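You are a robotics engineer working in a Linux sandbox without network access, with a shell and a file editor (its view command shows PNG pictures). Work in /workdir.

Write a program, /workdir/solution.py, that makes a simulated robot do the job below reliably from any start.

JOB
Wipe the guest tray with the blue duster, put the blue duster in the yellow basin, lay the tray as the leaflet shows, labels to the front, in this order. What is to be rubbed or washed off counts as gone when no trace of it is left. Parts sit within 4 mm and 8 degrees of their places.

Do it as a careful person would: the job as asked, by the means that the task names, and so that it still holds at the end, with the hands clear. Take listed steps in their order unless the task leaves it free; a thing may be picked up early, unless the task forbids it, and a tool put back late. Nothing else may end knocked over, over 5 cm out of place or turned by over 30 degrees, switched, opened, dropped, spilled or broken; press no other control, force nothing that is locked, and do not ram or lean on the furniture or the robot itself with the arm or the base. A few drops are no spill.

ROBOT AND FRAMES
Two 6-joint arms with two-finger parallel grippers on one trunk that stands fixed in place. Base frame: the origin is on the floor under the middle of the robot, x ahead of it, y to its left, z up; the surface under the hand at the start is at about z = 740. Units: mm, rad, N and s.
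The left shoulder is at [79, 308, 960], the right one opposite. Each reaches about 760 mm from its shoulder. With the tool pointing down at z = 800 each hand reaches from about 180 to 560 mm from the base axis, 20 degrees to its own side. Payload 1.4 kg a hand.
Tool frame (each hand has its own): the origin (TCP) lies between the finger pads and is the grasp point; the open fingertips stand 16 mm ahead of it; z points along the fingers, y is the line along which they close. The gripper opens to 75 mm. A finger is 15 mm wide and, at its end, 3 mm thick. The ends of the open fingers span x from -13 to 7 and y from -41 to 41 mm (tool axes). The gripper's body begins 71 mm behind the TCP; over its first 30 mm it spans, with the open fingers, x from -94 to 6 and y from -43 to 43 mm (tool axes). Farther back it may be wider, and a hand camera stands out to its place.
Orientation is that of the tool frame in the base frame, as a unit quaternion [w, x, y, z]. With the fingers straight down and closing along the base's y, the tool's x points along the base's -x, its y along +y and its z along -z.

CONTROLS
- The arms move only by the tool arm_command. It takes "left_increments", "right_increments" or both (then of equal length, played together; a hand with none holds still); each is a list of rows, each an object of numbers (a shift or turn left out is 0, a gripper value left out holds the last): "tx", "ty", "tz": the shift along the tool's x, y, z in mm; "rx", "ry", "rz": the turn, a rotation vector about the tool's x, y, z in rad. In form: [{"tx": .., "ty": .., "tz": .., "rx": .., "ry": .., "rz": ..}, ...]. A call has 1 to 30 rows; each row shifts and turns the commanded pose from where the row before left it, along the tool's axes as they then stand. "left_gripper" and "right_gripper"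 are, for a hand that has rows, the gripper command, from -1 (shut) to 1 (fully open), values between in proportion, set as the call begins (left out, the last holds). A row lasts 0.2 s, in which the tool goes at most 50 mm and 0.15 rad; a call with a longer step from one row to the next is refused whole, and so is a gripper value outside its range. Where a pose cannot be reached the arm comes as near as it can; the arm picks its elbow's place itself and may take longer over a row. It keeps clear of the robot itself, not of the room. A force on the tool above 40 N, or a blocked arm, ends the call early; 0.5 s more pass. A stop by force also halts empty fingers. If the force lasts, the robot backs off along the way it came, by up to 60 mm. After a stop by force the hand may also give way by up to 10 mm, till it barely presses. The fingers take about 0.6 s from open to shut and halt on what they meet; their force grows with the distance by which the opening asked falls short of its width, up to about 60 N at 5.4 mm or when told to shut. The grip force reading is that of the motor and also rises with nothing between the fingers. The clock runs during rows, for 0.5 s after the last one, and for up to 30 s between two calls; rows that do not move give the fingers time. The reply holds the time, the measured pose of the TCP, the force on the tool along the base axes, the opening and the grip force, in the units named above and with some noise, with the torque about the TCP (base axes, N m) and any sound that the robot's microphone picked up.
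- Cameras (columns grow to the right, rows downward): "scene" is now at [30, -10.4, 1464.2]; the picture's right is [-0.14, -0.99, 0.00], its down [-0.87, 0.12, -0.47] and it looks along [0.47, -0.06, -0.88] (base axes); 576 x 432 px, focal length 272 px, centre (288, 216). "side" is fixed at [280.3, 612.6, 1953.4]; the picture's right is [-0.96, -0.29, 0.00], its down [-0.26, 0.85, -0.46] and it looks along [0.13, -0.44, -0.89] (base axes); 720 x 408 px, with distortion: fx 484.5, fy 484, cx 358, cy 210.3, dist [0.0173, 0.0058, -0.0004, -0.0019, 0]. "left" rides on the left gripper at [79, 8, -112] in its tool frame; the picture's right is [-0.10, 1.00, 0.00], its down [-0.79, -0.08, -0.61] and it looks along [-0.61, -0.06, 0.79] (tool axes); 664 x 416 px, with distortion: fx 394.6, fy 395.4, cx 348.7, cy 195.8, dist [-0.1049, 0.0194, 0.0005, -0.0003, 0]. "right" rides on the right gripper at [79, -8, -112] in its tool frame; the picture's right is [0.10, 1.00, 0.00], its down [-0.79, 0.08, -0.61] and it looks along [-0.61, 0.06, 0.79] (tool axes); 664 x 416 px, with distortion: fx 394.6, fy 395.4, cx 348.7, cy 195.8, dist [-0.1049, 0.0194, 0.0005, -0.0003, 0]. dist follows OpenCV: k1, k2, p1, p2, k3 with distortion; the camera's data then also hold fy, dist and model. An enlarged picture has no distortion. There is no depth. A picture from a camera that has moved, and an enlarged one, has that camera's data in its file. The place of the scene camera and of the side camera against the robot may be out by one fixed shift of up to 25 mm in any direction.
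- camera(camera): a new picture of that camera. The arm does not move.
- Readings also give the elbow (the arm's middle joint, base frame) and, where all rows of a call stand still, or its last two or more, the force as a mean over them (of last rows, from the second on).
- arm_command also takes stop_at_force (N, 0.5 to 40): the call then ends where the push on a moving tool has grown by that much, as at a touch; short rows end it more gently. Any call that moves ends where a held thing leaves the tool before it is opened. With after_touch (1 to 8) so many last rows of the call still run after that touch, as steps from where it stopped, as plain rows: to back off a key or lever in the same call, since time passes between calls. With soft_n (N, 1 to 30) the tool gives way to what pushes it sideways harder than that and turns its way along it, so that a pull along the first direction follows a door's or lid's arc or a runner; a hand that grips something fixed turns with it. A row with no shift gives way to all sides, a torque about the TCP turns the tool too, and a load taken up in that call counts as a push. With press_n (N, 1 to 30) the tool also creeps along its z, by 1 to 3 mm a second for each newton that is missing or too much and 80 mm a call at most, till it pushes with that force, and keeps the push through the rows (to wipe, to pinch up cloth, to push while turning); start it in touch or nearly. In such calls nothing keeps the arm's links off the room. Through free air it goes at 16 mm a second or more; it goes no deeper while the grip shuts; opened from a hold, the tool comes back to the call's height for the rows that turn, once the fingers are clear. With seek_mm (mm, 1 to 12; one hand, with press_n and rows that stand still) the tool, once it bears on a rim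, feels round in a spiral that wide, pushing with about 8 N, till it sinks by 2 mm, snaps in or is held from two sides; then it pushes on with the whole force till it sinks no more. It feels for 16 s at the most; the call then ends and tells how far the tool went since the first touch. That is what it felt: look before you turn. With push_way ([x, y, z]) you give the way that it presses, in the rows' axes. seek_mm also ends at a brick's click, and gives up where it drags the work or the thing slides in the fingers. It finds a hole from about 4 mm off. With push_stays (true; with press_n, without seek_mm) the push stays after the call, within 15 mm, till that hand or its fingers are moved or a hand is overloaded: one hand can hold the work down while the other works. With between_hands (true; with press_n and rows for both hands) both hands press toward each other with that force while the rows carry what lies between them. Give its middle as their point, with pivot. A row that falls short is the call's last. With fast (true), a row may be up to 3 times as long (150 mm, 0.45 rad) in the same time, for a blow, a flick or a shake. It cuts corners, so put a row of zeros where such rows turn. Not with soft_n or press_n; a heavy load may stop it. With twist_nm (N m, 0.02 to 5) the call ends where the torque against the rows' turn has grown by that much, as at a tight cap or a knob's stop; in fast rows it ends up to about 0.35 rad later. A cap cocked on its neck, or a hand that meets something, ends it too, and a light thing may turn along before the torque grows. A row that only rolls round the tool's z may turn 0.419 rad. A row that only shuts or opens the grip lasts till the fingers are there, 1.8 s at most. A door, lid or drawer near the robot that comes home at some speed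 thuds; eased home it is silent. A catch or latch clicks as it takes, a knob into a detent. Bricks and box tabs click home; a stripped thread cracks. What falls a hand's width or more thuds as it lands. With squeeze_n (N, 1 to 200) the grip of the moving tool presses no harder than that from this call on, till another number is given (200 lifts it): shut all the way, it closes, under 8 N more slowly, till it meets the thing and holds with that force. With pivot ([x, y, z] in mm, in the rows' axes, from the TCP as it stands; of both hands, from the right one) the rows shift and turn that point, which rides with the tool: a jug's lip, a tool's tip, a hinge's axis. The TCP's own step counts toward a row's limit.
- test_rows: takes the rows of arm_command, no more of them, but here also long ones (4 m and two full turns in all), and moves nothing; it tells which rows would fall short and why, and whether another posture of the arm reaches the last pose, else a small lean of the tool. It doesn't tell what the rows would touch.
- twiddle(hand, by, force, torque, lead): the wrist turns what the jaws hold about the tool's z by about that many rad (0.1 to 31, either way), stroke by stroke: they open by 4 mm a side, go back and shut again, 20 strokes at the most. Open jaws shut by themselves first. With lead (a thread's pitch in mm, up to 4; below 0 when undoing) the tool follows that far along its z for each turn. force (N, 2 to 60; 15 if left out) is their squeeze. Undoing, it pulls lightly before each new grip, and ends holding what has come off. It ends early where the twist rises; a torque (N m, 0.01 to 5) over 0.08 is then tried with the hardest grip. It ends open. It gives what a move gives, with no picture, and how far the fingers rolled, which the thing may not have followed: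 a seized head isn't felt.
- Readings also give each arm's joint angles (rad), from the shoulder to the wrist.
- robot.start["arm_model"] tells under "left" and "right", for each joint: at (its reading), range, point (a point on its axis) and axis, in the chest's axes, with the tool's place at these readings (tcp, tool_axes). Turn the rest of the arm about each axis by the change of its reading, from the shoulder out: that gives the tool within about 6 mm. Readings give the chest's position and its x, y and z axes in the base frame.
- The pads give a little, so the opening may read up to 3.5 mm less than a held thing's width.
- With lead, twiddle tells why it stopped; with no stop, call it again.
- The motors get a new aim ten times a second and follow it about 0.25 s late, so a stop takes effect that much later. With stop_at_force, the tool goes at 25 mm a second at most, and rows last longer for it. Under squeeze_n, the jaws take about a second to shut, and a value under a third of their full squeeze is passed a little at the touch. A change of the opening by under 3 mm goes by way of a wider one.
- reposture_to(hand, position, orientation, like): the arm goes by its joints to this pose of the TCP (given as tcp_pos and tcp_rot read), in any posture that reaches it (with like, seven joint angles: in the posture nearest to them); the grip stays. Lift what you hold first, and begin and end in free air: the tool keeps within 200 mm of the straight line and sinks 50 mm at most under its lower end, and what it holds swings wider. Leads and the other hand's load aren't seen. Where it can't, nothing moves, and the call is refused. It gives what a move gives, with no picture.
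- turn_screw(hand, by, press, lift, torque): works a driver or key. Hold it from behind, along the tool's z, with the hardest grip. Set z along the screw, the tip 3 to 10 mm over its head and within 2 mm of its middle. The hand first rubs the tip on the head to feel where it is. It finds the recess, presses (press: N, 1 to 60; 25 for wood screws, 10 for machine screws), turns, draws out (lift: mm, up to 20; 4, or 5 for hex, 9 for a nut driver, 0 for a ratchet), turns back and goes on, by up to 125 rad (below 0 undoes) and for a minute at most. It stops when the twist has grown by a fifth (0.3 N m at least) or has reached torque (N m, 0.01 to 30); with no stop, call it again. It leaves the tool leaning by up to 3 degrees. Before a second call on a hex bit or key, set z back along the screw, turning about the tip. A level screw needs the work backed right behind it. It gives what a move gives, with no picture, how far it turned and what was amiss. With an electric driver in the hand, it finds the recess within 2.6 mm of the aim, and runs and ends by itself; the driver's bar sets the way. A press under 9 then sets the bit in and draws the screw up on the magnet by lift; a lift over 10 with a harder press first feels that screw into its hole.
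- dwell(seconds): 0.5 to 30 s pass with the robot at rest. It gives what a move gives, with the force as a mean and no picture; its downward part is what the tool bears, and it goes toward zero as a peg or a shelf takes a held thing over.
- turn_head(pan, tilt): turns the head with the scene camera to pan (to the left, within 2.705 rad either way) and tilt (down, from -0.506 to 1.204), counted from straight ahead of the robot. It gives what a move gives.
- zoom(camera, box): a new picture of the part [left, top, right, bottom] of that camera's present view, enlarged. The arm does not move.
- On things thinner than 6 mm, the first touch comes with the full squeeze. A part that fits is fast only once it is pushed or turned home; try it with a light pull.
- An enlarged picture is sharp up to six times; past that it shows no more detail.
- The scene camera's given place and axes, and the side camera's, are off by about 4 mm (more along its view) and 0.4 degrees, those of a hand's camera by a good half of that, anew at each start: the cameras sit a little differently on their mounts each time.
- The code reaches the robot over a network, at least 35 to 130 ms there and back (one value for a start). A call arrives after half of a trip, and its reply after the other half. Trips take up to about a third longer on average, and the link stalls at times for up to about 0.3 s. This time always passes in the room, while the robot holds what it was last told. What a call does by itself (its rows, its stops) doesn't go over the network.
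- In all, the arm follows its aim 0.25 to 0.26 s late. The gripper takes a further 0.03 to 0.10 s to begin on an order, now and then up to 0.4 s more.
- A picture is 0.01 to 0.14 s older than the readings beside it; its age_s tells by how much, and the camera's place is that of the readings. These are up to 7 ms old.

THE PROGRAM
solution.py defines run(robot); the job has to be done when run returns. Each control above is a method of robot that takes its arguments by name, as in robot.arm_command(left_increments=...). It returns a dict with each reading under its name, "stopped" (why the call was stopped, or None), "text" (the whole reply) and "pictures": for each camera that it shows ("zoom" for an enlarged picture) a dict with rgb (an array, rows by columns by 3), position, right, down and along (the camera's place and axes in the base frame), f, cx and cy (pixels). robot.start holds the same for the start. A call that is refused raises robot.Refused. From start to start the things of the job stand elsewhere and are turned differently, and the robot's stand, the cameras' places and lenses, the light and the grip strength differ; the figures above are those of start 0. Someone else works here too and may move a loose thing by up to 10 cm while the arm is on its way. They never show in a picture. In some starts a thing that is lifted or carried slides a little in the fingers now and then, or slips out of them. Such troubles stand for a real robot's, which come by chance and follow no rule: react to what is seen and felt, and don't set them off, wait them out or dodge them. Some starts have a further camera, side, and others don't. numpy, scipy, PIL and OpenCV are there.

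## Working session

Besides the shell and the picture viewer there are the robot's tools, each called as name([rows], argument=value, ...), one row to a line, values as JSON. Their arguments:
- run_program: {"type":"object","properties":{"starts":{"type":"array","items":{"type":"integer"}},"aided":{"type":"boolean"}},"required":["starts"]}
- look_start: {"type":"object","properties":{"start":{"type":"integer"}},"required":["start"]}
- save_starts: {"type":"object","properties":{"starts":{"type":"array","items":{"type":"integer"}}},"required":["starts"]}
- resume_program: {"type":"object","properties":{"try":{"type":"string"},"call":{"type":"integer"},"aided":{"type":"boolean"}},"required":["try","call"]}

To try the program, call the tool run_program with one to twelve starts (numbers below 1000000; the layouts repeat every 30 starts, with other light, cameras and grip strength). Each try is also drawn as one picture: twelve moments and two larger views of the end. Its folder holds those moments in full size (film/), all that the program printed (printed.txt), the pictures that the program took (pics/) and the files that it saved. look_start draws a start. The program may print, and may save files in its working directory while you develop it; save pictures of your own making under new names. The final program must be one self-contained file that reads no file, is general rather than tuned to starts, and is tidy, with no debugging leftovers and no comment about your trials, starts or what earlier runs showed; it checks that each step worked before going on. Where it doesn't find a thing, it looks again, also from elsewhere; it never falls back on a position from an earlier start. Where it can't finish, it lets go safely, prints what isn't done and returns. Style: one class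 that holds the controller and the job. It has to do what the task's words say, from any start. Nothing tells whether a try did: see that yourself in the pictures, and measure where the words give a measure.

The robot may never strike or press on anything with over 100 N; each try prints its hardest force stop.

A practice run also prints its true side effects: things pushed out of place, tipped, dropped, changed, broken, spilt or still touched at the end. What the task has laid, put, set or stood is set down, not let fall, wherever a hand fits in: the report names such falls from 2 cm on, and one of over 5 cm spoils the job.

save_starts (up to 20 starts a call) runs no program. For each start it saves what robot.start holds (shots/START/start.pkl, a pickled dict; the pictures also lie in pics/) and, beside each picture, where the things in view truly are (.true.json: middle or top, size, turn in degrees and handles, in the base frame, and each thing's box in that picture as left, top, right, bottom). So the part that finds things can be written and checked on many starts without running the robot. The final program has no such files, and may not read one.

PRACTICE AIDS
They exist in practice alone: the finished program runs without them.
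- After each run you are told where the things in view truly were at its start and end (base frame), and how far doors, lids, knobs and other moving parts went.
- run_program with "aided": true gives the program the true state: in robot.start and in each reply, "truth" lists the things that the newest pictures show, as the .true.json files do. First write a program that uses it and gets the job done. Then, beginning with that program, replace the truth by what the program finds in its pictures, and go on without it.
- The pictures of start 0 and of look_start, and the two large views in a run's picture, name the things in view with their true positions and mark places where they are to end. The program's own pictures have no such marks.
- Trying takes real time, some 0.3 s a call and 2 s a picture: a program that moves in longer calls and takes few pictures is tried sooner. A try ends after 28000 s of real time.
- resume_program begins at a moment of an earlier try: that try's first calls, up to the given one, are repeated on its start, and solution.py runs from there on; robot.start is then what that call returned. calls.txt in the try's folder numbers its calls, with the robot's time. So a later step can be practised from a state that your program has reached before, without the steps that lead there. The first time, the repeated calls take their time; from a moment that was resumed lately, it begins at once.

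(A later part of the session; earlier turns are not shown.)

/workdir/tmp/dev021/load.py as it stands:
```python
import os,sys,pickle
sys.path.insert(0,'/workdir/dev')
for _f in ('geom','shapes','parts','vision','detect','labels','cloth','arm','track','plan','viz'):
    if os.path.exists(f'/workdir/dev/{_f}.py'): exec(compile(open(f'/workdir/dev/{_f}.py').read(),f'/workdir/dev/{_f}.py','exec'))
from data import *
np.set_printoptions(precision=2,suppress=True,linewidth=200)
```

```bash
cd /workdir && cat dev/plan.py
```

```text
# ---------------------------------------------------------------- planning

PAD = np.array([-3.0, 0.0, 8.0])
LENS_AXIS = np.array([-0.61, 0.0, 0.79])
PARKED = np.array([2.35, 0.3, 1.6, 1.24, 0.0, 0.0])
TUCKED = np.array([1.9, -0.1, 1.8, 1.44, 0.0, 0.0])
CLEAR_HEIGHT = TABLE + 125
REGRASP_COST = 3.0

# The way of a thing's leading corner into a close-fitting place: how far it is short of its side of
# the place, the share of the play that it takes up there, its depth, and the share of the lean.
ENTRY = ((5, 0, -5, 1), (3, 0, 0, 1), (0, 0.8, 4.5, 1), (0, 0.8, 9, 0.9), (0, 0.8, 13, 0.4), (0, 0, 17, 0))


def clearance(points, radii, obstacles):
    """The least gap between each set of spheres and the obstacles, up to 40 mm."""
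    gaps = np.full(points.shape[:-1], 40.0)
    radii = np.broadcast_to(radii, gaps.shape)
    for thing in obstacles:
        offset = points - middle_of(thing)
        near = np.einsum("...i,...i", offset, offset) < (thing.shape.radius + radii + 40) ** 2
        for body in thing.shape.solids if near.any() else ():
            gaps[near] = np.minimum(gaps[near], distance(points[near], body, thing.T) - radii[near])
    return gaps.min(-1)


def grasps(thing):
    """Ways to take a thing: poses of the tool, widths between the pads, and costs."""
    tools, widths, costs = [], [], []
    for place in thing.shape.pinches:
        ways = rz(np.pi * (np.arange(24) / 12 if place.axis is None else np.array([0.5, 1.5]) - place.axis / 2))
        R = ways[:, None] @ ry(np.radians(np.arange(0, 360, 5)))
        poses = thing.T @ pose(R, (ways @ place.point)[:, None] - R @ PAD).reshape(-1, 4, 4)
        tools.append(poses[(poses[:, 2, 2] < -0.42) & (np.abs(poses[:, 2, 1]) < 0.12)])
        widths += [place.width] * len(tools[-1])
        costs += [place.cost] * len(tools[-1])
    return np.vstack(tools), np.array(widths), np.array(costs)


def strained(arm, tools, widths, costs):
    """Grasps near these that are askew, and their poses once the thing has yielded to the fingers."""
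    rng = np.random.default_rng(0)
    nearer = shifted(tools, 0.16 * towards(arm, tools[:, :3, 3]))
    promise = (tools[:, 2, 2] < -0.5) * (joint_room(readings_for(arm, nearer)) > 0) + 1e-3
    chosen = rng.choice(len(tools), 40000, p=promise / promise.sum())
    pitch, yaw, skew, high = rng.uniform(-1, 1, (4, len(chosen)))
    tools, yaw, skew, high = tools[chosen], 0.45 * yaw ** 3, 0.5 * skew ** 5, 8 * high ** 2
    places = apply(tools, PAD) + high[:, None] * UP
    square = tools[:, :3, :3] @ ry(0.045 * pitch)
    askew = rz(yaw) @ Rotation.from_rotvec(np.cross(tools[:, :3, 1], UP) * skew[:, None]).as_matrix() @ square
    costs = costs[chosen] + 1 + 6 * np.abs(yaw) + 10 * np.abs(skew) + high / 6
    return pose(askew, places - askew @ PAD), pose(square, places - square @ PAD), widths[chosen], costs


def reach_costs(arm, tools, rise, least=0.02):
    """How awkward these poses are for the arm, which also has to get that far above them."""
    room = np.minimum(*(joint_room(readings_for(arm, shifted(tools, z * UP))) for z in (0, rise)))
    tilt = np.arccos(np.clip(-tools[:, 2, 2], -1, 1))
    costs = 1.5 * tilt ** 2 + 1.5 * np.clip(1 - room / 0.25, 0, 1) ** 2
    return np.where((room > least) & (tilt < 1.17 - least), costs, np.inf)


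def room_costs(arm, tools, widths, margins, obstacles, thing, ample=14.0, least=1.0):
    """How tight it is for the open hand around a thing at these poses, and the openings that suit.

    The margins rise; an opening suits only if the fingers can pass through all narrower ones.
    """
    q, costs, openings, blocked = readings_for(arm, tools), [], [], False
    for margin, cost in margins:
        opening = np.minimum(widths + margin, FULL_OPENING)
        points, radii = arm_spheres(arm.side, q, tools, opening)
        gap = clearance(points, radii, obstacles)
        over_table = points[..., 2] - radii - TABLE
        blocked |= (gap < least) | (over_table.min(1) < least + 0.5) | (clearance(points, radii, thing) < 0.5)
        body = np.minimum(gap, over_table[:, radii > 8].min(1))
        cost = cost + 2.0 * np.clip(1 - body / ample, 0, 1) ** 2 + 0.7 * np.maximum(4 - body, 0)
        costs.append(np.where(blocked, np.inf, cost))
        openings.append(opening)
    best = np.argmin(costs, 0), np.arange(len(tools))
    return np.array(costs)[best], np.array(openings)[best]


def sight_costs(arm, tools, point, obstacles):
    """What it costs at these poses that something stands between the hand's camera and a point."""
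    rays = apply(tools, arm.mount[:3, 3]) - point
    return 1.5 * (clearance(point + np.linspace(0.15, 0.7, 8)[:, None] * rays[:, None], 0.0, obstacles) < 3)


def hover_height(T, shape, obstacles):
    """How far above the pose T a thing is safely clear of all low things next to that place."""
    points = apply(T, shape.skin[:, :3])
    tops = [top_of(other.shape, other.T) for other in obstacles
            if other is not PLATE and other.shape is not LEAFLET and clearance(points, 0.0, [other]) < 20]
    return max(tops + [points[:, 2].min()]) - points[:, 2].min() + 18


def pick_options(arm, thing, obstacles, askew=False):
    """The best grasps, square or askew, that this arm can take a thing with."""
    tools, widths, costs = grasps(thing)
    square = tools
    if askew and len(tools):
        tools, square, widths, costs = strained(arm, tools, widths, costs)
    tips = apply(tools, hand_points(widths + 8)[:, HAND_SPHERES[:, 2] > 0])[..., 2].min(1) - 1.5
    rise = np.maximum(lowest(thing.shape, thing.T) + np.where(widths < 10, 7.0, 3.5) - tips, 0)
    tools, square = shifted(tools, rise[:, None] * UP), shifted(square, rise[:, None] * UP)
    costs = np.where(rise < 10, costs + rise / 6, np.inf)
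    costs += reach_costs(arm, tools, 40.0)
    order = np.argsort(costs)[:np.isfinite(costs).sum()]
    openings, itself = np.zeros(len(costs)), [] if thing.shape is DUSTER else [thing]
    for batch in np.array_split(order, len(order) // 500 + 1)[:6]:
        tight, openings[batch] = room_costs(arm, tools[batch], widths[batch], ((8, 2), (14, 0.5), (24, 0)),
                                            obstacles, itself)
        costs[batch] += tight
        chosen = np.flatnonzero(np.isfinite(costs) & (openings > 0))
        if len(chosen) > 150:
            break
    return Record(tools=tools[chosen], grips=inv(square[chosen]) @ thing.T, widths=widths[chosen],
                  openings=openings[chosen], costs=costs[chosen], leeway=0.0)


def move_with(arm, picks, k, **more):
    return Record(arm=arm, tool=picks.tools[k], grip=picks.grips[k], width=picks.widths[k],
                  opening=picks.openings[k], **more)


def best_place(arm, shape, picks, targets, obstacles, final):
    """The cheapest of these grasps and target poses, or nothing; a grasp once taken gets more leeway.

    A final place needs a good view. Where the fingers have no room, the thing is let go a little above.
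    """
    drops = np.array([2.5, 5.5, 8.5, 11.5] if final and (shape is SOAP or picks.leeway) else [2.5 * final])
    pick, target, drop = (k.ravel() for k in np.indices((len(picks.costs), len(targets), len(drops))))
    tools = shifted(targets[target] @ inv(picks.grips)[pick], drops[drop, None] * UP)
    grazing = np.clip(0.55 + tools[:, 2, :3] @ LENS_AXIS, 0, 1)
    costs = picks.costs[pick] + (5 if final else 1) * grazing + drop * (1.5 if shape.lead else 0.4)
    costs += reach_costs(arm, tools, hover_height(targets[0], shape, obstacles), 0.03 - 0.04 * picks.leeway)
    order = np.argsort(costs)[:np.isfinite(costs).sum()]
    best = None
    for batch in np.array_split(order, len(order) // 120 + 1)[:16]:
        if not len(batch) or best and best.cost < costs[batch[0]] + 0.3:
            break
        tight, openings = room_costs(arm, tools[batch], picks.widths[pick[batch]], ((6, 0.6), (12, 0.2), (20, 0)),
                                     obstacles, [], least=1.5 - 3 * picks.leeway)
        if final and shape.lead:
            tight += sight_costs(arm, tools[batch], targets[0, :3, 3] + 35 * UP, obstacles)
        k = np.argmin(costs[batch] + tight)
        if costs[batch[k]] + tight[k] < (best.cost if best else np.inf):
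            best = move_with(arm, picks, pick[batch[k]], cost=costs[batch[k]] + tight[k], release=openings[k],
                             target=targets[target[batch[k]]], drop=drops[drop[batch[k]]],
                             kind="lay" if final else "set aside")
    return best


def entry(lead, side, depth):
    """The poses, counted from its seat, that take a thing into a place of this depth by one side."""
    corner, way, lean = lead.corner * side[:3], lead.way * side[:3], lead.lean * side[:3] * side[3]
    return np.array([twist(np.r_[(taken * lead.play - short) * side[3] * way + max(depth - deep, 2.5) * UP,
                                 share * np.cross(UP, lean)], corner) for short, taken, deep, share in ENTRY])


def entries(arm, target, depth, obstacles):
    """The entries that the arm can make with what it holds, the easiest first."""
    found = []
    for side in ((x, y, 0, scale) for x in (-1, 1) for y in (-1, 1) for scale in (1, 0.6, 0.1)):
        poses = entry(arm.held.shape.lead, np.array(side), depth)
        tools = target @ poses @ inv(arm.grip)
        cost = reach_costs(arm, tools, 0.0, -0.03).max() + 6 * (1 - side[3])
        if np.isfinite(cost):
            gap = clearance(*arm_spheres(arm.side, readings_for(arm, tools), tools, arm.gap), obstacles).min()
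            found.append((cost + max(6 - gap, 0) / 2, poses))
    return [poses for _, poses in sorted(found, key=lambda option: option[0])]


def cheapest(moves):
    return min((move for move in moves if move), key=lambda move: move.cost, default=None)


def towards(arm, places):
    """The level way from these places to an arm's shoulder."""
    return ([60, 300 * arm.side, 0] - places) * [1, 1, 0]


def radius_from(arm, places):
    return np.linalg.norm(towards(arm, places), axis=-1)


def nearest(arms, place):
    return min(arms, key=lambda arm: radius_from(arm, place))


def places_within(region, margin, step):
    """Places on the table that lie within a convex region, grown by a margin."""
    places = level_grid(SEARCH_AREA, step, TABLE).reshape(-1, 3)
    return places[(places[:, :2] @ region[:, :2].T + region[:, 2] < margin).all(1)]


def free_spots(giver, taker, shape, obstacles, region):
    """Roomy places on the table or the tray where one arm can leave a thing for another, or itself."""
    places = places_within(region, -10, 15)
    around = np.r_[[[0, 0, 12]], 25 * rz(np.arange(8) * np.pi / 4)[:, :, 0] + 30 * UP,
                   70 * rz(np.arange(8) * np.pi / 4)[:, :, 0] + 60 * UP]
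    costs = sum(np.clip(1 - clearance(places[:, None] + point, 0.0, obstacles) / 30, 0, 1) for point in around) / 2
    for arm, far in ((giver, 450), (taker, 400)):
        costs += (np.maximum(radius_from(arm, places) - far, 0) + np.maximum(260 - radius_from(arm, places), 0)) / 80
    spots = []
    while len(spots) < 8 and np.isfinite(costs.min()):
        place = places[costs.argmin()]
        costs[np.linalg.norm(places - place, axis=1) < 20 + shape.radius / 3] = np.inf
        spots.append(np.r_[place[:2], support_level(place, obstacles)])
    return spots


def stages_at(spot, shape, rest, obstacles):
    """The poses in which a thing can lie at a spot in this way, well apart from all else."""
    poses = flat(*spot, np.arange(24) * np.pi / 12) @ rest
    points = apply(poses, shape.skin[:, :3])
    points[..., 2] = np.maximum(points[..., 2], TABLE + 16)
    return poses[clearance(points, 0.0, obstacles) > 10]


def plan_lay(options, shape, targets, obstacles):
    return cheapest(best_place(arm, shape, picks, targets, obstacles, True) for arm, picks in options)


def onward_cost(arms, spot, staged, targets, obstacles):
    """What it costs to lay a thing from where it is staged; failing that, how far it is from upright."""
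    options = [(arm, pick_options(arm, staged, obstacles)) for arm in arms]
    move = plan_lay(options, staged.shape, targets, obstacles)
    if move:
        return move.cost
    better = [stages_at(spot, staged.shape, rest, obstacles) for rest in staged.shape.rests
              if rest[2, 2] > staged.T[2, 2] + 0.5]
    righting = cheapest(best_place(arm, staged.shape, picks, stages, obstacles, False)
                        for arm, picks in options for stages in better if len(stages))
    return 65 - 40 * staged.T[2, 2] + (min(righting.cost, 20) if righting else 25)


def plan_aside(arms, giver, picks, thing, targets, obstacles, region, rival=np.inf):
    """A move that sets a thing down where it can be taken anew and laid, if that beats the rival.

    A thing that has tumbled may need several such moves, each of which leaves it better placed.
    """
    spots = free_spots(giver, nearest(arms, targets[0, :3, 3]), thing.shape, obstacles, region)
    best = None
    for rest in (rest for rest in thing.shape.rests if rest[2, 2] > thing.T[2, 2] - 0.5):
        budget = 14 if rival > 20 or upright(rest) else 0
        for spot in spots:
            stages = stages_at(spot, thing.shape, rest, obstacles)
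            for _ in range(4 if upright(rest) else 8):
                move = len(stages) and budget and best_place(giver, thing.shape, picks, stages, obstacles, False)
                if not move or move.cost + REGRASP_COST + 1 > rival:
                    break
                staged = Record(shape=thing.shape, T=move.target)
                move.cost += REGRASP_COST + onward_cost(arms, spot, staged, targets, obstacles)
                if move.cost < rival:
                    best, rival = move, move.cost
                stages, budget = stages[np.linalg.norm(stages - move.target, axis=(1, 2)) > 0.6], budget - 1
    return best


def plan_move(arms, thing, targets, obstacles, region, ready=True):
    """The next move of a standing thing towards one of the targets; if it is not ready for them, aside."""
    for askew in (False, True):
        options = [(arm, pick_options(arm, thing, obstacles, askew)) for arm in arms]
        giver, picks = min(options, key=lambda option: option[1].costs.min(initial=np.inf))
        easiest = picks.costs.min(initial=np.inf)
        if easiest > 5 and not askew and (move := plan_hook(nearest(arms, middle_of(thing)), thing, obstacles)):
            return move
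        direct = plan_lay(options, thing.shape, targets, obstacles) if ready and not askew else None
        rival = direct.cost if direct else np.inf
        if rival < easiest + REGRASP_COST + 1:
            return direct
        if len(picks.costs):
            return plan_aside(arms, giver, picks, thing, targets, obstacles, region, rival) or direct
    return None


def free_ways(arm, thing, obstacles):
    """The ways in which a low thing that is far from the arm can slide nearer, the best first."""
    if top_of(thing.shape, thing.T) > TABLE + 42 or radius_from(arm, middle_of(thing)) < 530:
        return []
    inward = unit(towards(arm, middle_of(thing)))
    ways = [length * rz(angle) @ inward for length in (90, 50) for angle in (0, -0.4, 0.4, -0.8, 0.8)]
    skin, shares = apply(thing.T, thing.shape.skin[:, :3]) + 3 * UP, np.linspace(0.15, 1, 6)[:, None, None]
    return [way for way in ways if clearance(skin + shares * way, 0.0, obstacles).min() > 8]


def plan_hook(arm, thing, obstacles, load=None):
    """A move that reaches behind or into a thing and drags it nearer, with the shut fingers or a load."""
    end = hand_points(0.0)[HAND_SPHERES[:, 2] > -15] if load is None else apply(load.grip, load.shape.skin[::2, :3])
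    tilts, spins = (np.arange(0.2, 0.95, 0.12), np.arange(-1.6, 1.7, 0.8)) if load is None else (np.arange(0.5, 1.15, 0.08), [0])
    for way in free_ways(arm, thing, obstacles):
        moves = []
        for R in (rz(np.arctan2(-way[1], -way[0])) @ ry(np.pi - tilt) @ rz(spin) for tilt in tilts for spin in spins):
            points = end @ R.T
            places = np.r_[middle_of(thing)[:2], TABLE + 9] - points[points[:, 2].argmin()] - np.outer(range(0, 120, 5), unit(way))
            place = places[np.argmax(clearance(places[:, None] + points, 2.0, [thing]) > 0)]
            tools = pose(R, place + np.linspace(0, 1, 5)[:, None] * way)
            cost = reach_costs(arm, tools, 30.0).max()
            if np.isfinite(cost) and clearance(apply(tools, end), 0.0, obstacles).min() > 8:
                cost += room_costs(arm, tools, np.full(5, load.width if load else 0.0), ((0, 0),), obstacles, [], least=3.0)[0].max()
                moves += [Record(arm=arm, tool=tools[0], way=way, cost=cost, kind="hook")] * int(np.isfinite(cost))
        if moves:
            return cheapest(moves)
    return None


def plan_borrow(arm, thing, helper, obstacles):
    """A move that takes a long part in such a way that the arm can hook a far thing with it."""
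    picks = pick_options(arm, helper, obstacles + [thing])
    for k in np.argsort(picks.costs + apply(picks.grips, [0, 0, 0])[:, 2] / -20)[:24:2]:
        if plan_hook(arm, thing, obstacles, Record(shape=helper.shape, grip=picks.grips[k], width=picks.widths[k])):
            return move_with(arm, picks, k, kind="borrow")
    return None


def plan_nudge(arms, thing, targets, obstacles):
    """A move that slides a holder, with what sits in it, to the target that is nearest to it."""
    target = min(targets, key=lambda T: np.linalg.norm(between(thing.T, T)[3:]))
    move = plan_lay([(arm, pick_options(arm, thing, obstacles)) for arm in arms], thing.shape, target[None], obstacles)
    if move:
        move.kind = "nudge"
    return move


def viewpoint(arm, point, obstacles, tool=None, outlooks=(380 * UP,)):
    """Readings at which the hand is above all things and its camera sees a point, or nothing.

    They are near to those of a tool pose, if that is given; else the camera is near to an outlook,
    which is counted from the point.
    """
    swing = np.arctan2(point[1] - 300 * arm.side, point[0] - 60)
    R = [rz(swing + turn) @ ry(np.pi - tilt) for tilt in (-0.3, 0, 0.3, 0.6) for turn in np.arange(-2, 2.1, 0.5)]
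    if tool is not None:
        R += [rot(share * np.cross(tool[:3, 2], -UP) + turn * UP) @ tool[:3, :3]
              for share in (0, 0.3, 0.6, 1.0) for turn in (0, -0.4, 0.4, -0.9, 0.9)]
    R = np.array(R)
    seen = arm.mount[:3, 3] + np.outer([190, 230, 270, 310, 350, 400, 460], [-0.39, 0.0, 0.92])
    tools = pose(R[:, None], point - np.einsum("rij,dj->rdi", R, seen)).reshape(-1, 4, 4)
    q = readings_for(arm, tools)
    tools, q = tools[joint_room(q) > 0.04], q[joint_room(q) > 0.04]
    if not len(q):
        return None
    if tool is None:
        costs = np.linalg.norm(apply(tools, arm.mount[:3, 3])[:, None] - point - outlooks, axis=-1).min(1) / 60
    else:
        costs = (np.linalg.norm(np.nan_to_num(q - readings_for(arm, tool)), axis=1)
                 + np.linalg.norm(tools[:, :3, 3] - point, axis=1) / 100)
    points, radii = arm_spheres(arm.side, q, tools, arm.gap)
    costs += 4 * np.maximum(0.8 - q[:, 2], 0) + np.maximum(CLEAR_HEIGHT - (points[..., 2] - radii).min(1), 0) / 8
    return q[np.argmin(costs + np.maximum(20 - clearance(points, radii, obstacles), 0))]


def plan_rub(arm, places, obstacles):
    """The cheapest turn of the tool in which the shut hand can pass over all these places."""
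    swing = np.arctan2(places[:, 1].mean() - 300 * arm.side, places[:, 0].mean() - 60)
    best = Record(cost=np.inf)
    for tilt in np.arange(-0.3, 0.95, 0.15):
        for spin in np.arange(-1.6, 1.7, 0.4):
            tools = pose(rz(swing) @ ry(np.pi - tilt) @ rz(spin), places)
            cost = reach_costs(arm, tools, 30.0).max() + 0.1 * abs(spin)
            if cost < best.cost:
                cost += room_costs(arm, tools, np.full(len(tools), 10.0), ((0, 0),), obstacles, [], 28.0)[0].max()
                best = min(best, Record(cost=cost, R=tools[0, :3, :3]), key=lambda option: option.cost)
    return best


def moving_spheres(arm, q):
    """The spheres of an arm at these readings, with what it holds."""
    tool = true_tool(arm, q)
    points, radii = arm_spheres(arm.side, q, tool, arm.gap)
    if arm.held is None:
        return points, radii
    skin = apply(arm.grip, arm.held.shape.skin[::2, :3])
    return np.concatenate([points, apply(tool, skin)], -2), np.r_[radii, np.ones(len(skin))]


def underside(arm, q):
    points, radii = moving_spheres(arm, q)
    return (points[..., 2] - radii).min(-1)


def reachable_part(arm, tools, least_elbow=JOINT_LOW[2] - 0.03):
    """The readings for a run of poses, as far as the arm can follow it."""
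    path = readings_for(arm, tools, least_elbow)
    return path[np.cumsum(joint_room(path + [0, 0, 0.1, 0, 0, 0]) < 0) == 0]


def raised(arm, path, level=CLEAR_HEIGHT):
    """The path with the arm lifted at the shoulder wherever the hand or its load is below the level."""
    path = path.copy()
    for _ in range(3):
        lever = radius_from(arm, true_tool(arm, path)[:, :3, 3])
        path[:, 1] -= np.maximum(level - underside(arm, path), 0) / np.maximum(lever, 200)
    return path


def ascent(arm, q, level=CLEAR_HEIGHT):
    """A path from these readings as straight up as can be, until hand and load are above the level."""
    tool = true_tool(arm, q)
    height = max(level - underside(arm, q), 0)
    upward = tool_line(tool, shifted(tool, height * UP), 10.0, 0.1)
    path = np.vstack([q, reachable_part(arm, upward, np.clip(q[2], JOINT_LOW[2], 0.7))])
    return np.vstack([path, raised(arm, path[-1:], level)])


def route(arm, start, goal, obstacles):
    """A path of readings that goes up, over all low things and round the tall ones, and down."""
    up, down = ascent(arm, start), ascent(arm, goal)[::-1]
    start, goal = up[-1], down[0]
    ends = clearance(*moving_spheres(arm, np.array([start, goal])), obstacles).min()
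    first, last = (np.r_[q[0], TUCKED[1:5], q[5]] for q in (start, goal))
    paths, gaps = [], []
    for stops in ([], [(start + last) / 2], [(first + goal) / 2], [first], [last], [first, last]):
        stops = [start] + stops + [goal]
        paths.append(raised(arm, np.vstack([joint_line(a, b, int(np.abs(b - a).max() / 0.05) + 1)
                                            for a, b in zip(stops, stops[1:])])))
        gaps.append(clearance(*moving_spheres(arm, paths[-1]), obstacles).min())
        if gaps[-1] > min(25, ends - 2):
            break
    return up, paths[np.argmax(gaps)], down


def paced(side, path, speed):
    """The path, after its first point, in steps of one row each that start and end gently."""
    tools = tool_pose(side, path)
    turns = Rotation.from_matrix(tools[1:, :3, :3] @ np.swapaxes(tools[:-1, :3, :3], 1, 2)).magnitude()
    lengths = np.max([np.linalg.norm(np.diff(tools[:, :3, 3], axis=0), axis=1), 330 * turns,
                      330 * np.abs(np.diff(path, axis=0)).max(1)], axis=0)
    gone = np.r_[0, np.cumsum(lengths + 1e-6)]
    count = int(gone[-1] / (0.2 * speed) + 1.8)
    steps = np.minimum(np.minimum(np.arange(count), np.arange(count)[::-1]) + 1, 2)
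    marks = gone[-1] * np.cumsum(steps) / steps.sum()
    return np.array([np.interp(marks, gone, column) for column in path.T]).T


def aims_for(arm, path):
    """What to command so that the soft joints follow a path: each that moves is led by its friction."""
    anchor, way, aims = arm.q, np.zeros(6), []
    for q in path:
        moves = np.abs(q - anchor) > 0.0015
        way, anchor = np.where(moves, np.sign(q - anchor), way), np.where(moves, q, anchor)
        aims.append(anchor + arm.sag + way * (FRICTION + BACKLASH) + np.abs(way) * arm.play)
    return np.clip(aims, JOINT_LOW - 0.03, JOINT_HIGH + 0.03), way
```

```bash
cd /workdir && cat dev/parts.py dev/track.py
```

```text
# ---------------------------------------------------------------- the things of the job

ROUND, HALF_TURN, ONE_WAY = 24, 2, 1
ON_FACE, ON_SIDE, ON_HEAD = rx(np.pi / 2), ry(np.pi / 2), rx(np.pi)


def make_shape(edges, solids, screens=(), wall=(), pinches=(), turns=HALF_TURN, tumbles=(),
               floor=0.0, squeeze=20.0, lead=None, crisp=0.8, tinted=lambda points: True, face=None):
    """Turns is how often the outline repeats in a full turn, tumbles how it lies when tipped over.

    Floor is the height at which it carries what is put into it, lead how it enters its own place
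    if that fits closely, crisp the share of its edges that a picture can be expected to show,
    tinted tells where it has its main colour, and face holds the lines of its flat label as boxes.
    """
    skin = np.vstack([surface(body) for body in solids])
    rests = [pose(R, [0, 0, 0]) for R in (np.eye(3), *tumbles)]
    middle = (skin[:, :3].min(0) + skin[:, :3].max(0)) / 2
    for rest in rests:
        rest[:3, 3] = -np.r_[apply(rest, middle)[:2], apply(rest, skin[:, :3])[:, 2].min()]
    return Record(edges=np.vstack(edges), wall=lathe(wall), screens=list(screens), halo=1.0,
                  solids=solids, skin=skin, tinted=np.ones(len(skin), bool) & tinted(skin[:, :3]),
                  middle=middle, radius=np.linalg.norm(skin[:, :3] - middle, axis=1).max(),
                  height=skin[:, 2].max(), rests=rests, pinches=sum(pinches, []), turns=turns,
                  floor=floor, squeeze=squeeze, lead=lead, crisp=crisp, face=face)


def pinch(z, width, axis=None, cost=0.0, along=(0,), across=(0,)):
    """Places for the pads, which close along the thing's x (0), its y (1), or any diameter."""
    return [Record(point=np.array([x, y, z], float), width=width, axis=axis, cost=cost + abs(x) / 40)
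            for x in along for y in across]


def leading(corner, lean, play, over=False):
    """A thing goes into, or over, its place leaning towards one corner, with that much play there."""
    way = np.sign(corner) if corner[0] != corner[1] else unit(np.array(corner))
    return Record(corner=np.r_[corner, 0], lean=np.r_[lean, 0], way=np.r_[-way if over else way, 0], play=play)


def tub(length, width, corner, height, wall, top, bottom, floor, **options):
    inner = max(corner - wall / 2, 0)
    edges = [brim(length, width, corner, height, 1, top), brim(length, width, corner, 0, -1, bottom),
             brim(length - 2 * wall, width - 2 * wall, inner, height, 1, top, inward=True)]
    solids = [solid(length, width, corner, 0, height, wall), solid(length, width, corner, 0, floor)]
    x, y = length / 2, width / 2
    walls = [box(*(sign * np.array(spans)), (bottom / 2, height - top / 2)) for sign in (-1, 1)
             for spans in (((corner / 2 - x, x - corner / 2), (y - wall, y)), ((x - wall, x), (corner / 2 - y, y - corner / 2)))]
    return make_shape(edges, solids, walls, floor=floor, **options)


def holder(width, height, holes):
    pinches = [pinch(height / 2, width, 1, along=(0, -30, 30, -55, 55))]
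    return make_shape(block(192, width, height) + holes, [solid(192, width, 0, 0, height)],
                      [slab(192, width, height)], pinches=pinches, tumbles=[ON_FACE, ON_HEAD],
                      floor=5.0, squeeze=35.0, crisp=0.7)


def carton(height):
    pinches = [pinch(z, width, axis, cost + extra) for width, axis, cost in ((22, 1, 0), (45, 0, 0.4))
               for z, extra in ((height - 20, 0), (height - 10, 0.3), (height - 35, 0.6))]
    face = Record(frame=pose(ON_FACE, (0, -11, height - 25)), half=np.array([17.0, 17.0]),
                  boxes=[(-14.5, 14.5, 3.0, 8.0), (-6.5, 6.5, -8.7, -3.2)])
    return make_shape(block(45, 22, height), [solid(45, 22, 0, 0, height)], [slab(45, 22, height)],
                      pinches=pinches, tumbles=[ON_FACE, ON_SIDE, ON_HEAD], squeeze=15.0, face=face,
                      lead=leading((22.5, 11), (0.12, 0.17), 1.0))


def leaflet():
    lean = pose(rx(-0.533), (0, 0, 8))
    rim = brim(424, 294, 0, 0, rounding=0.0, step=8.0)
    board = lean @ pose(rx(np.pi / 2), (0, 0, 147))
    edges = np.c_[apply(board, rim[:, :3]), (rim[:, 3:12].reshape(-1, 3, 3) @ board[:3, :3].T).reshape(-1, 9),
                  rim[:, 12]]
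    solids = [solid(424, 294, 0, -6, 0, frame=board), solid(424, 150, 0, 0, 6, frame=flat(0, 75, 0))]
    screen = convex(apply(board, box((-212, 212), (-147, 147), (-4, 0)).points))
    shape = make_shape([edges], solids, [screen], turns=ONE_WAY)
    shape.rests = [np.eye(4)]
    return shape


TRAY = tub(354, 258, 3, 20, 8.1, 2.4, 3.9, 4.0, crisp=0.7)
BASIN = tub(190.4, 170.4, 20.8, 27.9, 3, 1, 9.8, 4.0, crisp=0.7,
            tinted=lambda points: np.abs(points[:, :2]).max(1) > 70)
DISH = tub(86, 58, 10.5, 18, 3.9, 1.1, 4.2, 4.0, crisp=0.55, tumbles=[ON_FACE, ON_SIDE, ON_HEAD],
           pinches=[pinch(10, 58, 1, along=(0, -15, 15, -26, 26)), pinch(15, 4, 0, 2.0, (0, -10, 10), (-41, 41)),
                    pinch(15, 4, 1, 2.0, (0, -22, 22), (-27, 27))])
LEAFLET = leaflet()
STAND = holder(52, 24, [ring(37, 24, inward=True, x=x) for x in (-69, -23, 23, 69)])
RACK = holder(40, 30, [brim(47, 24, 0, 30, inward=True, x=x) for x in (-60, 0, 60)])
TALL_CARTON, SHORT_CARTON = carton(100), carton(75)
BOTTLE = make_shape(
    [ring(23.6, 95, rounding=0.9, step=3), ring(23.6, 81.5, facing=-1, step=3), ring(35, 70.4),
     ring(35, 0, facing=-1, rounding=3.7)],
    [solid(35, 35, 17.5, 0, 74), solid(23.6, 23.6, 11.8, 74, 95)],
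    [turned([(1, 17), (70.4, 17), (80.5, 11)]), turned([(81.5, 11.5), (94.5, 11.5)])],
    wall=[(3, 17.5), (70.4, 17.5)], turns=ROUND, tumbles=[ON_FACE],
    lead=leading((10, 10), (0.13, 0.13), 1.0),
    pinches=[pinch(57, 35), pinch(89.5, 23.6, cost=0.6), pinch(45, 35, cost=0.6)],
    tinted=lambda points: (np.abs(points[:, 2] - 43) > 16) & (np.hypot(points[:, 0], points[:, 1]) > 13))
SOAP = make_shape(
    block(58, 38, 22, 4.5) + [brim(56, 15, 0, 22, inward=True)], [solid(58, 38, 4.5, 0, 22)],
    [convex(np.r_[slab(52, 32, 22).points, slab(58, 38, 16).points + [0, 0, 3]])],
    pinches=[pinch(z, width, axis, (z - 14) / 10, along) for z in (14, 17.5)
             for width, axis, along in ((58, 0, (0, -8, 8)), (38, 1, (0, -16, 16)))],
    tumbles=[ON_FACE, ON_SIDE, ON_HEAD], crisp=0.7,
    tinted=lambda points: (np.abs(points[:, 1]) > 8) | (points[:, 2] < 20),
    face=Record(frame=flat(0, 0, 22), half=np.array([25.0, 5.5]),
                boxes=[(-22.5, -16.6, -2.2, 4), (-16, -2.4, -2.2, 2.7), (-2, 1, -2.2, 3.6), (3.3, 7.7, -2.2, 4),
                       (8, 22.7, -2.2, 2.7), (17.7, 20.2, -3.8, -2.2)]))
COASTER = make_shape(
    [ring(60, 16, rounding=1.9), ring(60, 0, facing=-1, rounding=3.2),
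     ring(51.9, 16, inward=True, rounding=0.8)], [solid(60, 60, 30, 0, 16, 5), solid(60, 60, 30, 0, 4)],
    wall=[(3, 30), (14, 30)],
    pinches=[pinch(8.5, 60), pinch(14, 60, cost=2.0), pinch(15, 6, None, 2.0, across=(-27, 27))],
    turns=ROUND, tumbles=[ON_HEAD, ON_FACE], floor=4.0, crisp=0.7)
GLASS = make_shape(
    [ring(53.6, 85), ring(49.6, 85, inward=True), ring(45.3, 0, facing=-1)],
    [solid(50, 50, 25, 0, 45), solid(53.6, 53.6, 26.8, 45, 85)], [turned([(0, 22), (84, 26)])],
    wall=[(0, 22.65), (85, 26.8)],
    pinches=[pinch(70, 53), pinch(50, 51, cost=0.8)], turns=ROUND, tumbles=[ON_FACE, ON_HEAD],
    floor=74.2, lead=leading((16, 16), (0.08, 0.08), 2.0), crisp=0.55)
COVER = make_shape(
    [ring(58.7, 15.8, rounding=1.0), ring(58.7, 0, facing=-1)], [solid(58.7, 58.7, 29.35, 0, 15.8)],
    [turned([(0, 29), (15.5, 29)])], wall=[(0, 29.35), (15, 29.35)], pinches=[pinch(8.5, 58.7)],
    turns=ROUND, tumbles=[ON_HEAD, ON_FACE], squeeze=9.0, lead=leading((20, 20), (0.14, 0.14), 1.2, over=True))
DUSTER = make_shape([np.zeros((0, 13))], [solid(100, 100, 10, 0, 18)], [slab(104, 104, 18)],
                    pinches=[pinch(11, 31, 0), pinch(11, 31, 1)], turns=4, squeeze=200.0)
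PLATE = Record(T=np.eye(4), shape=Record(
    solids=[solid(260, 850, 0, 600, 892, frame=flat(32, 0, 0))], middle=np.array([32.0, 0, 830]),
    radius=460.0, screens=[box((-98, 162), (-425, 425), (830, 892))], halo=8.0))

# Logarithms of red and of blue over green and of green itself, against the table; the last's spread.
COLOURS = {
    "table": (0.0, 0.0, -0.05, 0.22), "tray": (-0.01, 0.02, 0.58, 0.15), "white": (0.05, -0.055, 0.42, 0.3),
    "teak": (0.39, -0.5, -0.6, 0.55), "yellow": (0.21, -0.95, 0.0, 0.35), "green": (-0.46, -0.09, -0.1, 0.45),
    "pink": (0.28, -0.03, 0.0, 0.35), "sky": (-0.28, 0.28, -0.3, 0.4), "blue": (-0.21, 1.04, -0.9, 0.45),
    "slate": (-0.065, -0.02, -0.3, 0.3), "glass": (-0.11, -0.03, 0.1, 0.25)}

FIXTURES = [("tray", TRAY, "tray"), ("leaflet", LEAFLET, "white"), ("basin", BASIN, "yellow"),
            ("duster", DUSTER, "blue")]

# The leaflet, step by step: name, shape, colour, what it goes into, and where in that (right, back).
LAYOUT = [
    ("carton rack", RACK, "teak", "tray", (-58, 85)),
    ("bottle stand", STAND, "teak", "tray", (-58, 2)),
    ("soap dish", DISH, "slate", "tray", (-58, -75)),
    ("back coaster", COASTER, "teak", "tray", (118.5, 50)),
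    ("front coaster", COASTER, "teak", "tray", (118.5, -45)),
    ("vanity kit", SHORT_CARTON, "white", "carton rack", (0, 0)),
    ("shower cap", SHORT_CARTON, "sky", "carton rack", (60, 0)),
    ("dental kit", TALL_CARTON, "green", "carton rack", (-60, 0)),
    ("conditioner", BOTTLE, "white", "bottle stand", (-23, 0)),
    ("shower gel", BOTTLE, "green", "bottle stand", (23, 0)),
    ("shampoo", BOTTLE, "yellow", "bottle stand", (-69, 0)),
    ("body lotion", BOTTLE, "pink", "bottle stand", (69, 0)),
    ("soap", SOAP, "white", "soap dish", (0, 0)),
    ("back glass", GLASS, "glass", "back coaster", (0, 0)),
    ("front glass", GLASS, "glass", "front coaster", (0, 0)),
    ("back cover", COVER, "white", "back glass", (0, 0)),
    ("front cover", COVER, "white", "front glass", (0, 0))]
LAYOUT_STEPS = (5, 8, 12, 15, 17)


def make_things():
    """All things by name, as yet without a pose."""
    things = {}
    for name, shape, colour, *place in FIXTURES + LAYOUT:
        things[name] = Record(name=name, shape=shape, colour=colour, T=None, doubt=2.5,
                              tries=0, alarms=0, searches=0, missed_at=[],
                              holder=things[place[0]] if place else None, spot=place[1] if place else None)
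        forget(things[name])
    return things


def middle_of(thing):
    return apply(thing.T, thing.shape.middle)


def lowest(shape, T):
    return apply(T, shape.skin[:, :3])[..., 2].min(-1)


def top_of(shape, T):
    return apply(T, shape.skin[:, :3])[:, 2].max()


def upright(T):
    return T[2, 2] > 0.95


def base_of(part):
    """The part on the floor of the tray that is to carry a part, or else the part itself."""
    return base_of(part.holder) if part.holder.holder else part


def seat_in(thing, T):
    """Where the leaflet wants a thing whose holder stands at T, the latter turned to the front."""
    return T @ flat(*thing.spot, thing.holder.shape.floor)


def due_pose(thing):
    """The place that the leaflet gives to a thing, by the tray."""
    return seat_in(thing, due_pose(thing.holder)) if thing.holder else thing.T


def home_pose(thing):
    """The same by its holder, as that stands."""
    holder = thing.holder
    front = heading(due_pose(holder))
    turn = 0.0 if holder.shape.turns == ROUND else wrap(heading(holder.T) - front, np.pi)
    return seat_in(thing, flat(*holder.T[:3, 3], front + turn))


# ---------------------------------------------------------------- where a hand truly is
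# An arm's errors are learnt from its camera by a Kalman filter. They are: lasting offsets of the
# joints, offsets that fade as the arm moves on, the camera's seat, and the robot's stand.

LASTING, FADING, SEAT, STAND_ERROR = (slice(k, k + 6) for k in (0, 6, 12, 18))
FADING_SPREAD = np.array([2.0, 3.0, 3.0, 3.0, 3.0, 3.0]) / 1000
FIRST_ERRORS = np.r_[0, 0.004, [0] * 10, 0.8, 0, -1.1, 0, 0, 0, 3.5, 0, 3.3, 0, -0.0166, 0]
FIRST_DOUBT = spread(0.008, 0.007, 0.009, 0.033, 0.028, 0.035, *FADING_SPREAD, 2, 2, 3, *[0.004] * 3,
                     9, 7, 2.5, 0.003, 0.005, 0.005)
TABLE_MIDDLE = np.array([400.0, 0.0, TABLE])


def make_arm(name, start):
    side, q = SIDES[name], read_joints(start, name)
    read = tool_pose(side, q)
    return Record(name=name, side=side, q=q, command=read, in_step=False, sag=SAG.copy(),
                  play=np.zeros(6), errors=FIRST_ERRORS.copy(), doubt=FIRST_DOUBT.copy(),
                  mount=inv(read) @ given_pose(start["pictures"][name]),
                  opening=FULL_OPENING, gap=FULL_OPENING, held=None, grip=None, parked=False, calibrated=False)


def note_joints(arm, q):
    keep = np.ones(24)
    keep[FADING] = np.exp(-np.linalg.norm(q - arm.q) / 1.5)
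    arm.errors = arm.errors * keep
    arm.doubt = arm.doubt * np.outer(keep, keep) + FIRST_DOUBT * (1 - keep ** 2)
    arm.play = np.clip(arm.play - (q - arm.q), -BACKLASH, BACKLASH)
    arm.q = q


def true_joints(arm, q=None):
    """The angles that the joints truly have at these readings, or at the present ones."""
    q = arm.q if q is None else q
    return q + arm.errors[LASTING] + arm.errors[FADING] + arm.play + bending(q)


def true_tool(arm, q=None):
    return twist(arm.errors[STAND_ERROR], TABLE_MIDDLE) @ tool_pose(arm.side, true_joints(arm, q))


def readings_for(arm, T, least_elbow=None):
    """The joint readings at which the tool truly has this pose, or each of these."""
    angles = solve_joints(arm.side, inv(twist(arm.errors[STAND_ERROR], TABLE_MIDDLE)) @ T, least_elbow)
    q = 2 * angles - true_joints(arm, angles)
    return q + angles - true_joints(arm, q)


def camera_seat(arm):
    return twist(arm.errors[SEAT], arm.mount[:3, 3]) @ arm.mount


def carry_over(lever):
    """Turns a shift and turn about one point into those about a point that lies a lever away."""
    return np.block([[np.eye(3), np.cross(np.eye(3), lever).T], [np.zeros((3, 3)), np.eye(3)]])


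def camera_rates(arm, pivot):
    """How the camera shifts and turns, about the pivot, with each of the arm's errors."""
    tool = true_tool(arm)
    joints = joint_rates(arm.side, true_joints(arm), pivot)
    seat = carry_over(pivot - apply(tool, arm.mount[:3, 3])) @ np.kron(np.eye(2), tool[:3, :3])
    return np.hstack([joints, joints, seat, carry_over(pivot - TABLE_MIDDLE)])


def learn(arm, rates, prior, step, information):
    """Takes in a measurement that has moved its prior by a step and adds this information."""
    gain = arm.doubt @ rates.T @ np.linalg.inv(prior)
    arm.errors = arm.errors + gain @ step
    arm.doubt = arm.doubt - gain @ (prior - np.linalg.inv(np.linalg.inv(prior) + information)) @ gain.T


def locate_camera(arm, view, landmarks):
    """Fits the hand's picture to the things around, learns from it, and tells how well they agree.

    Where they do not, the fit is tried again with more doubt about what has been learnt.
    """
    view.T = true_tool(arm) @ camera_seat(arm)
    pivot = view.T[:3, 3] + 220 * view.T[:3, 2]
    rates, least, results = camera_rates(arm, pivot), 0.42, []
    for doubt in (arm.doubt, arm.doubt + 0.25 * FIRST_DOUBT):
        prior = rates @ doubt @ rates.T + spread(0.4, 0.4, 0.4, 0.002, 0.002, 0.002)
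        result = fit(view, landmarks, view.screens, pivot, 2 * prior, loose=True)
        result.placed = result.support > least and result.count > 30
        if result.placed:
            arm.doubt = doubt
            learn(arm, rates, prior, -result.step, result.information)
            view.T = inv(result.motion) @ view.T
            return result
        results.append(result)
        if result.count < 120:
            break
        least = max(result.support + 0.2, 0.55)
    return results[0]
```

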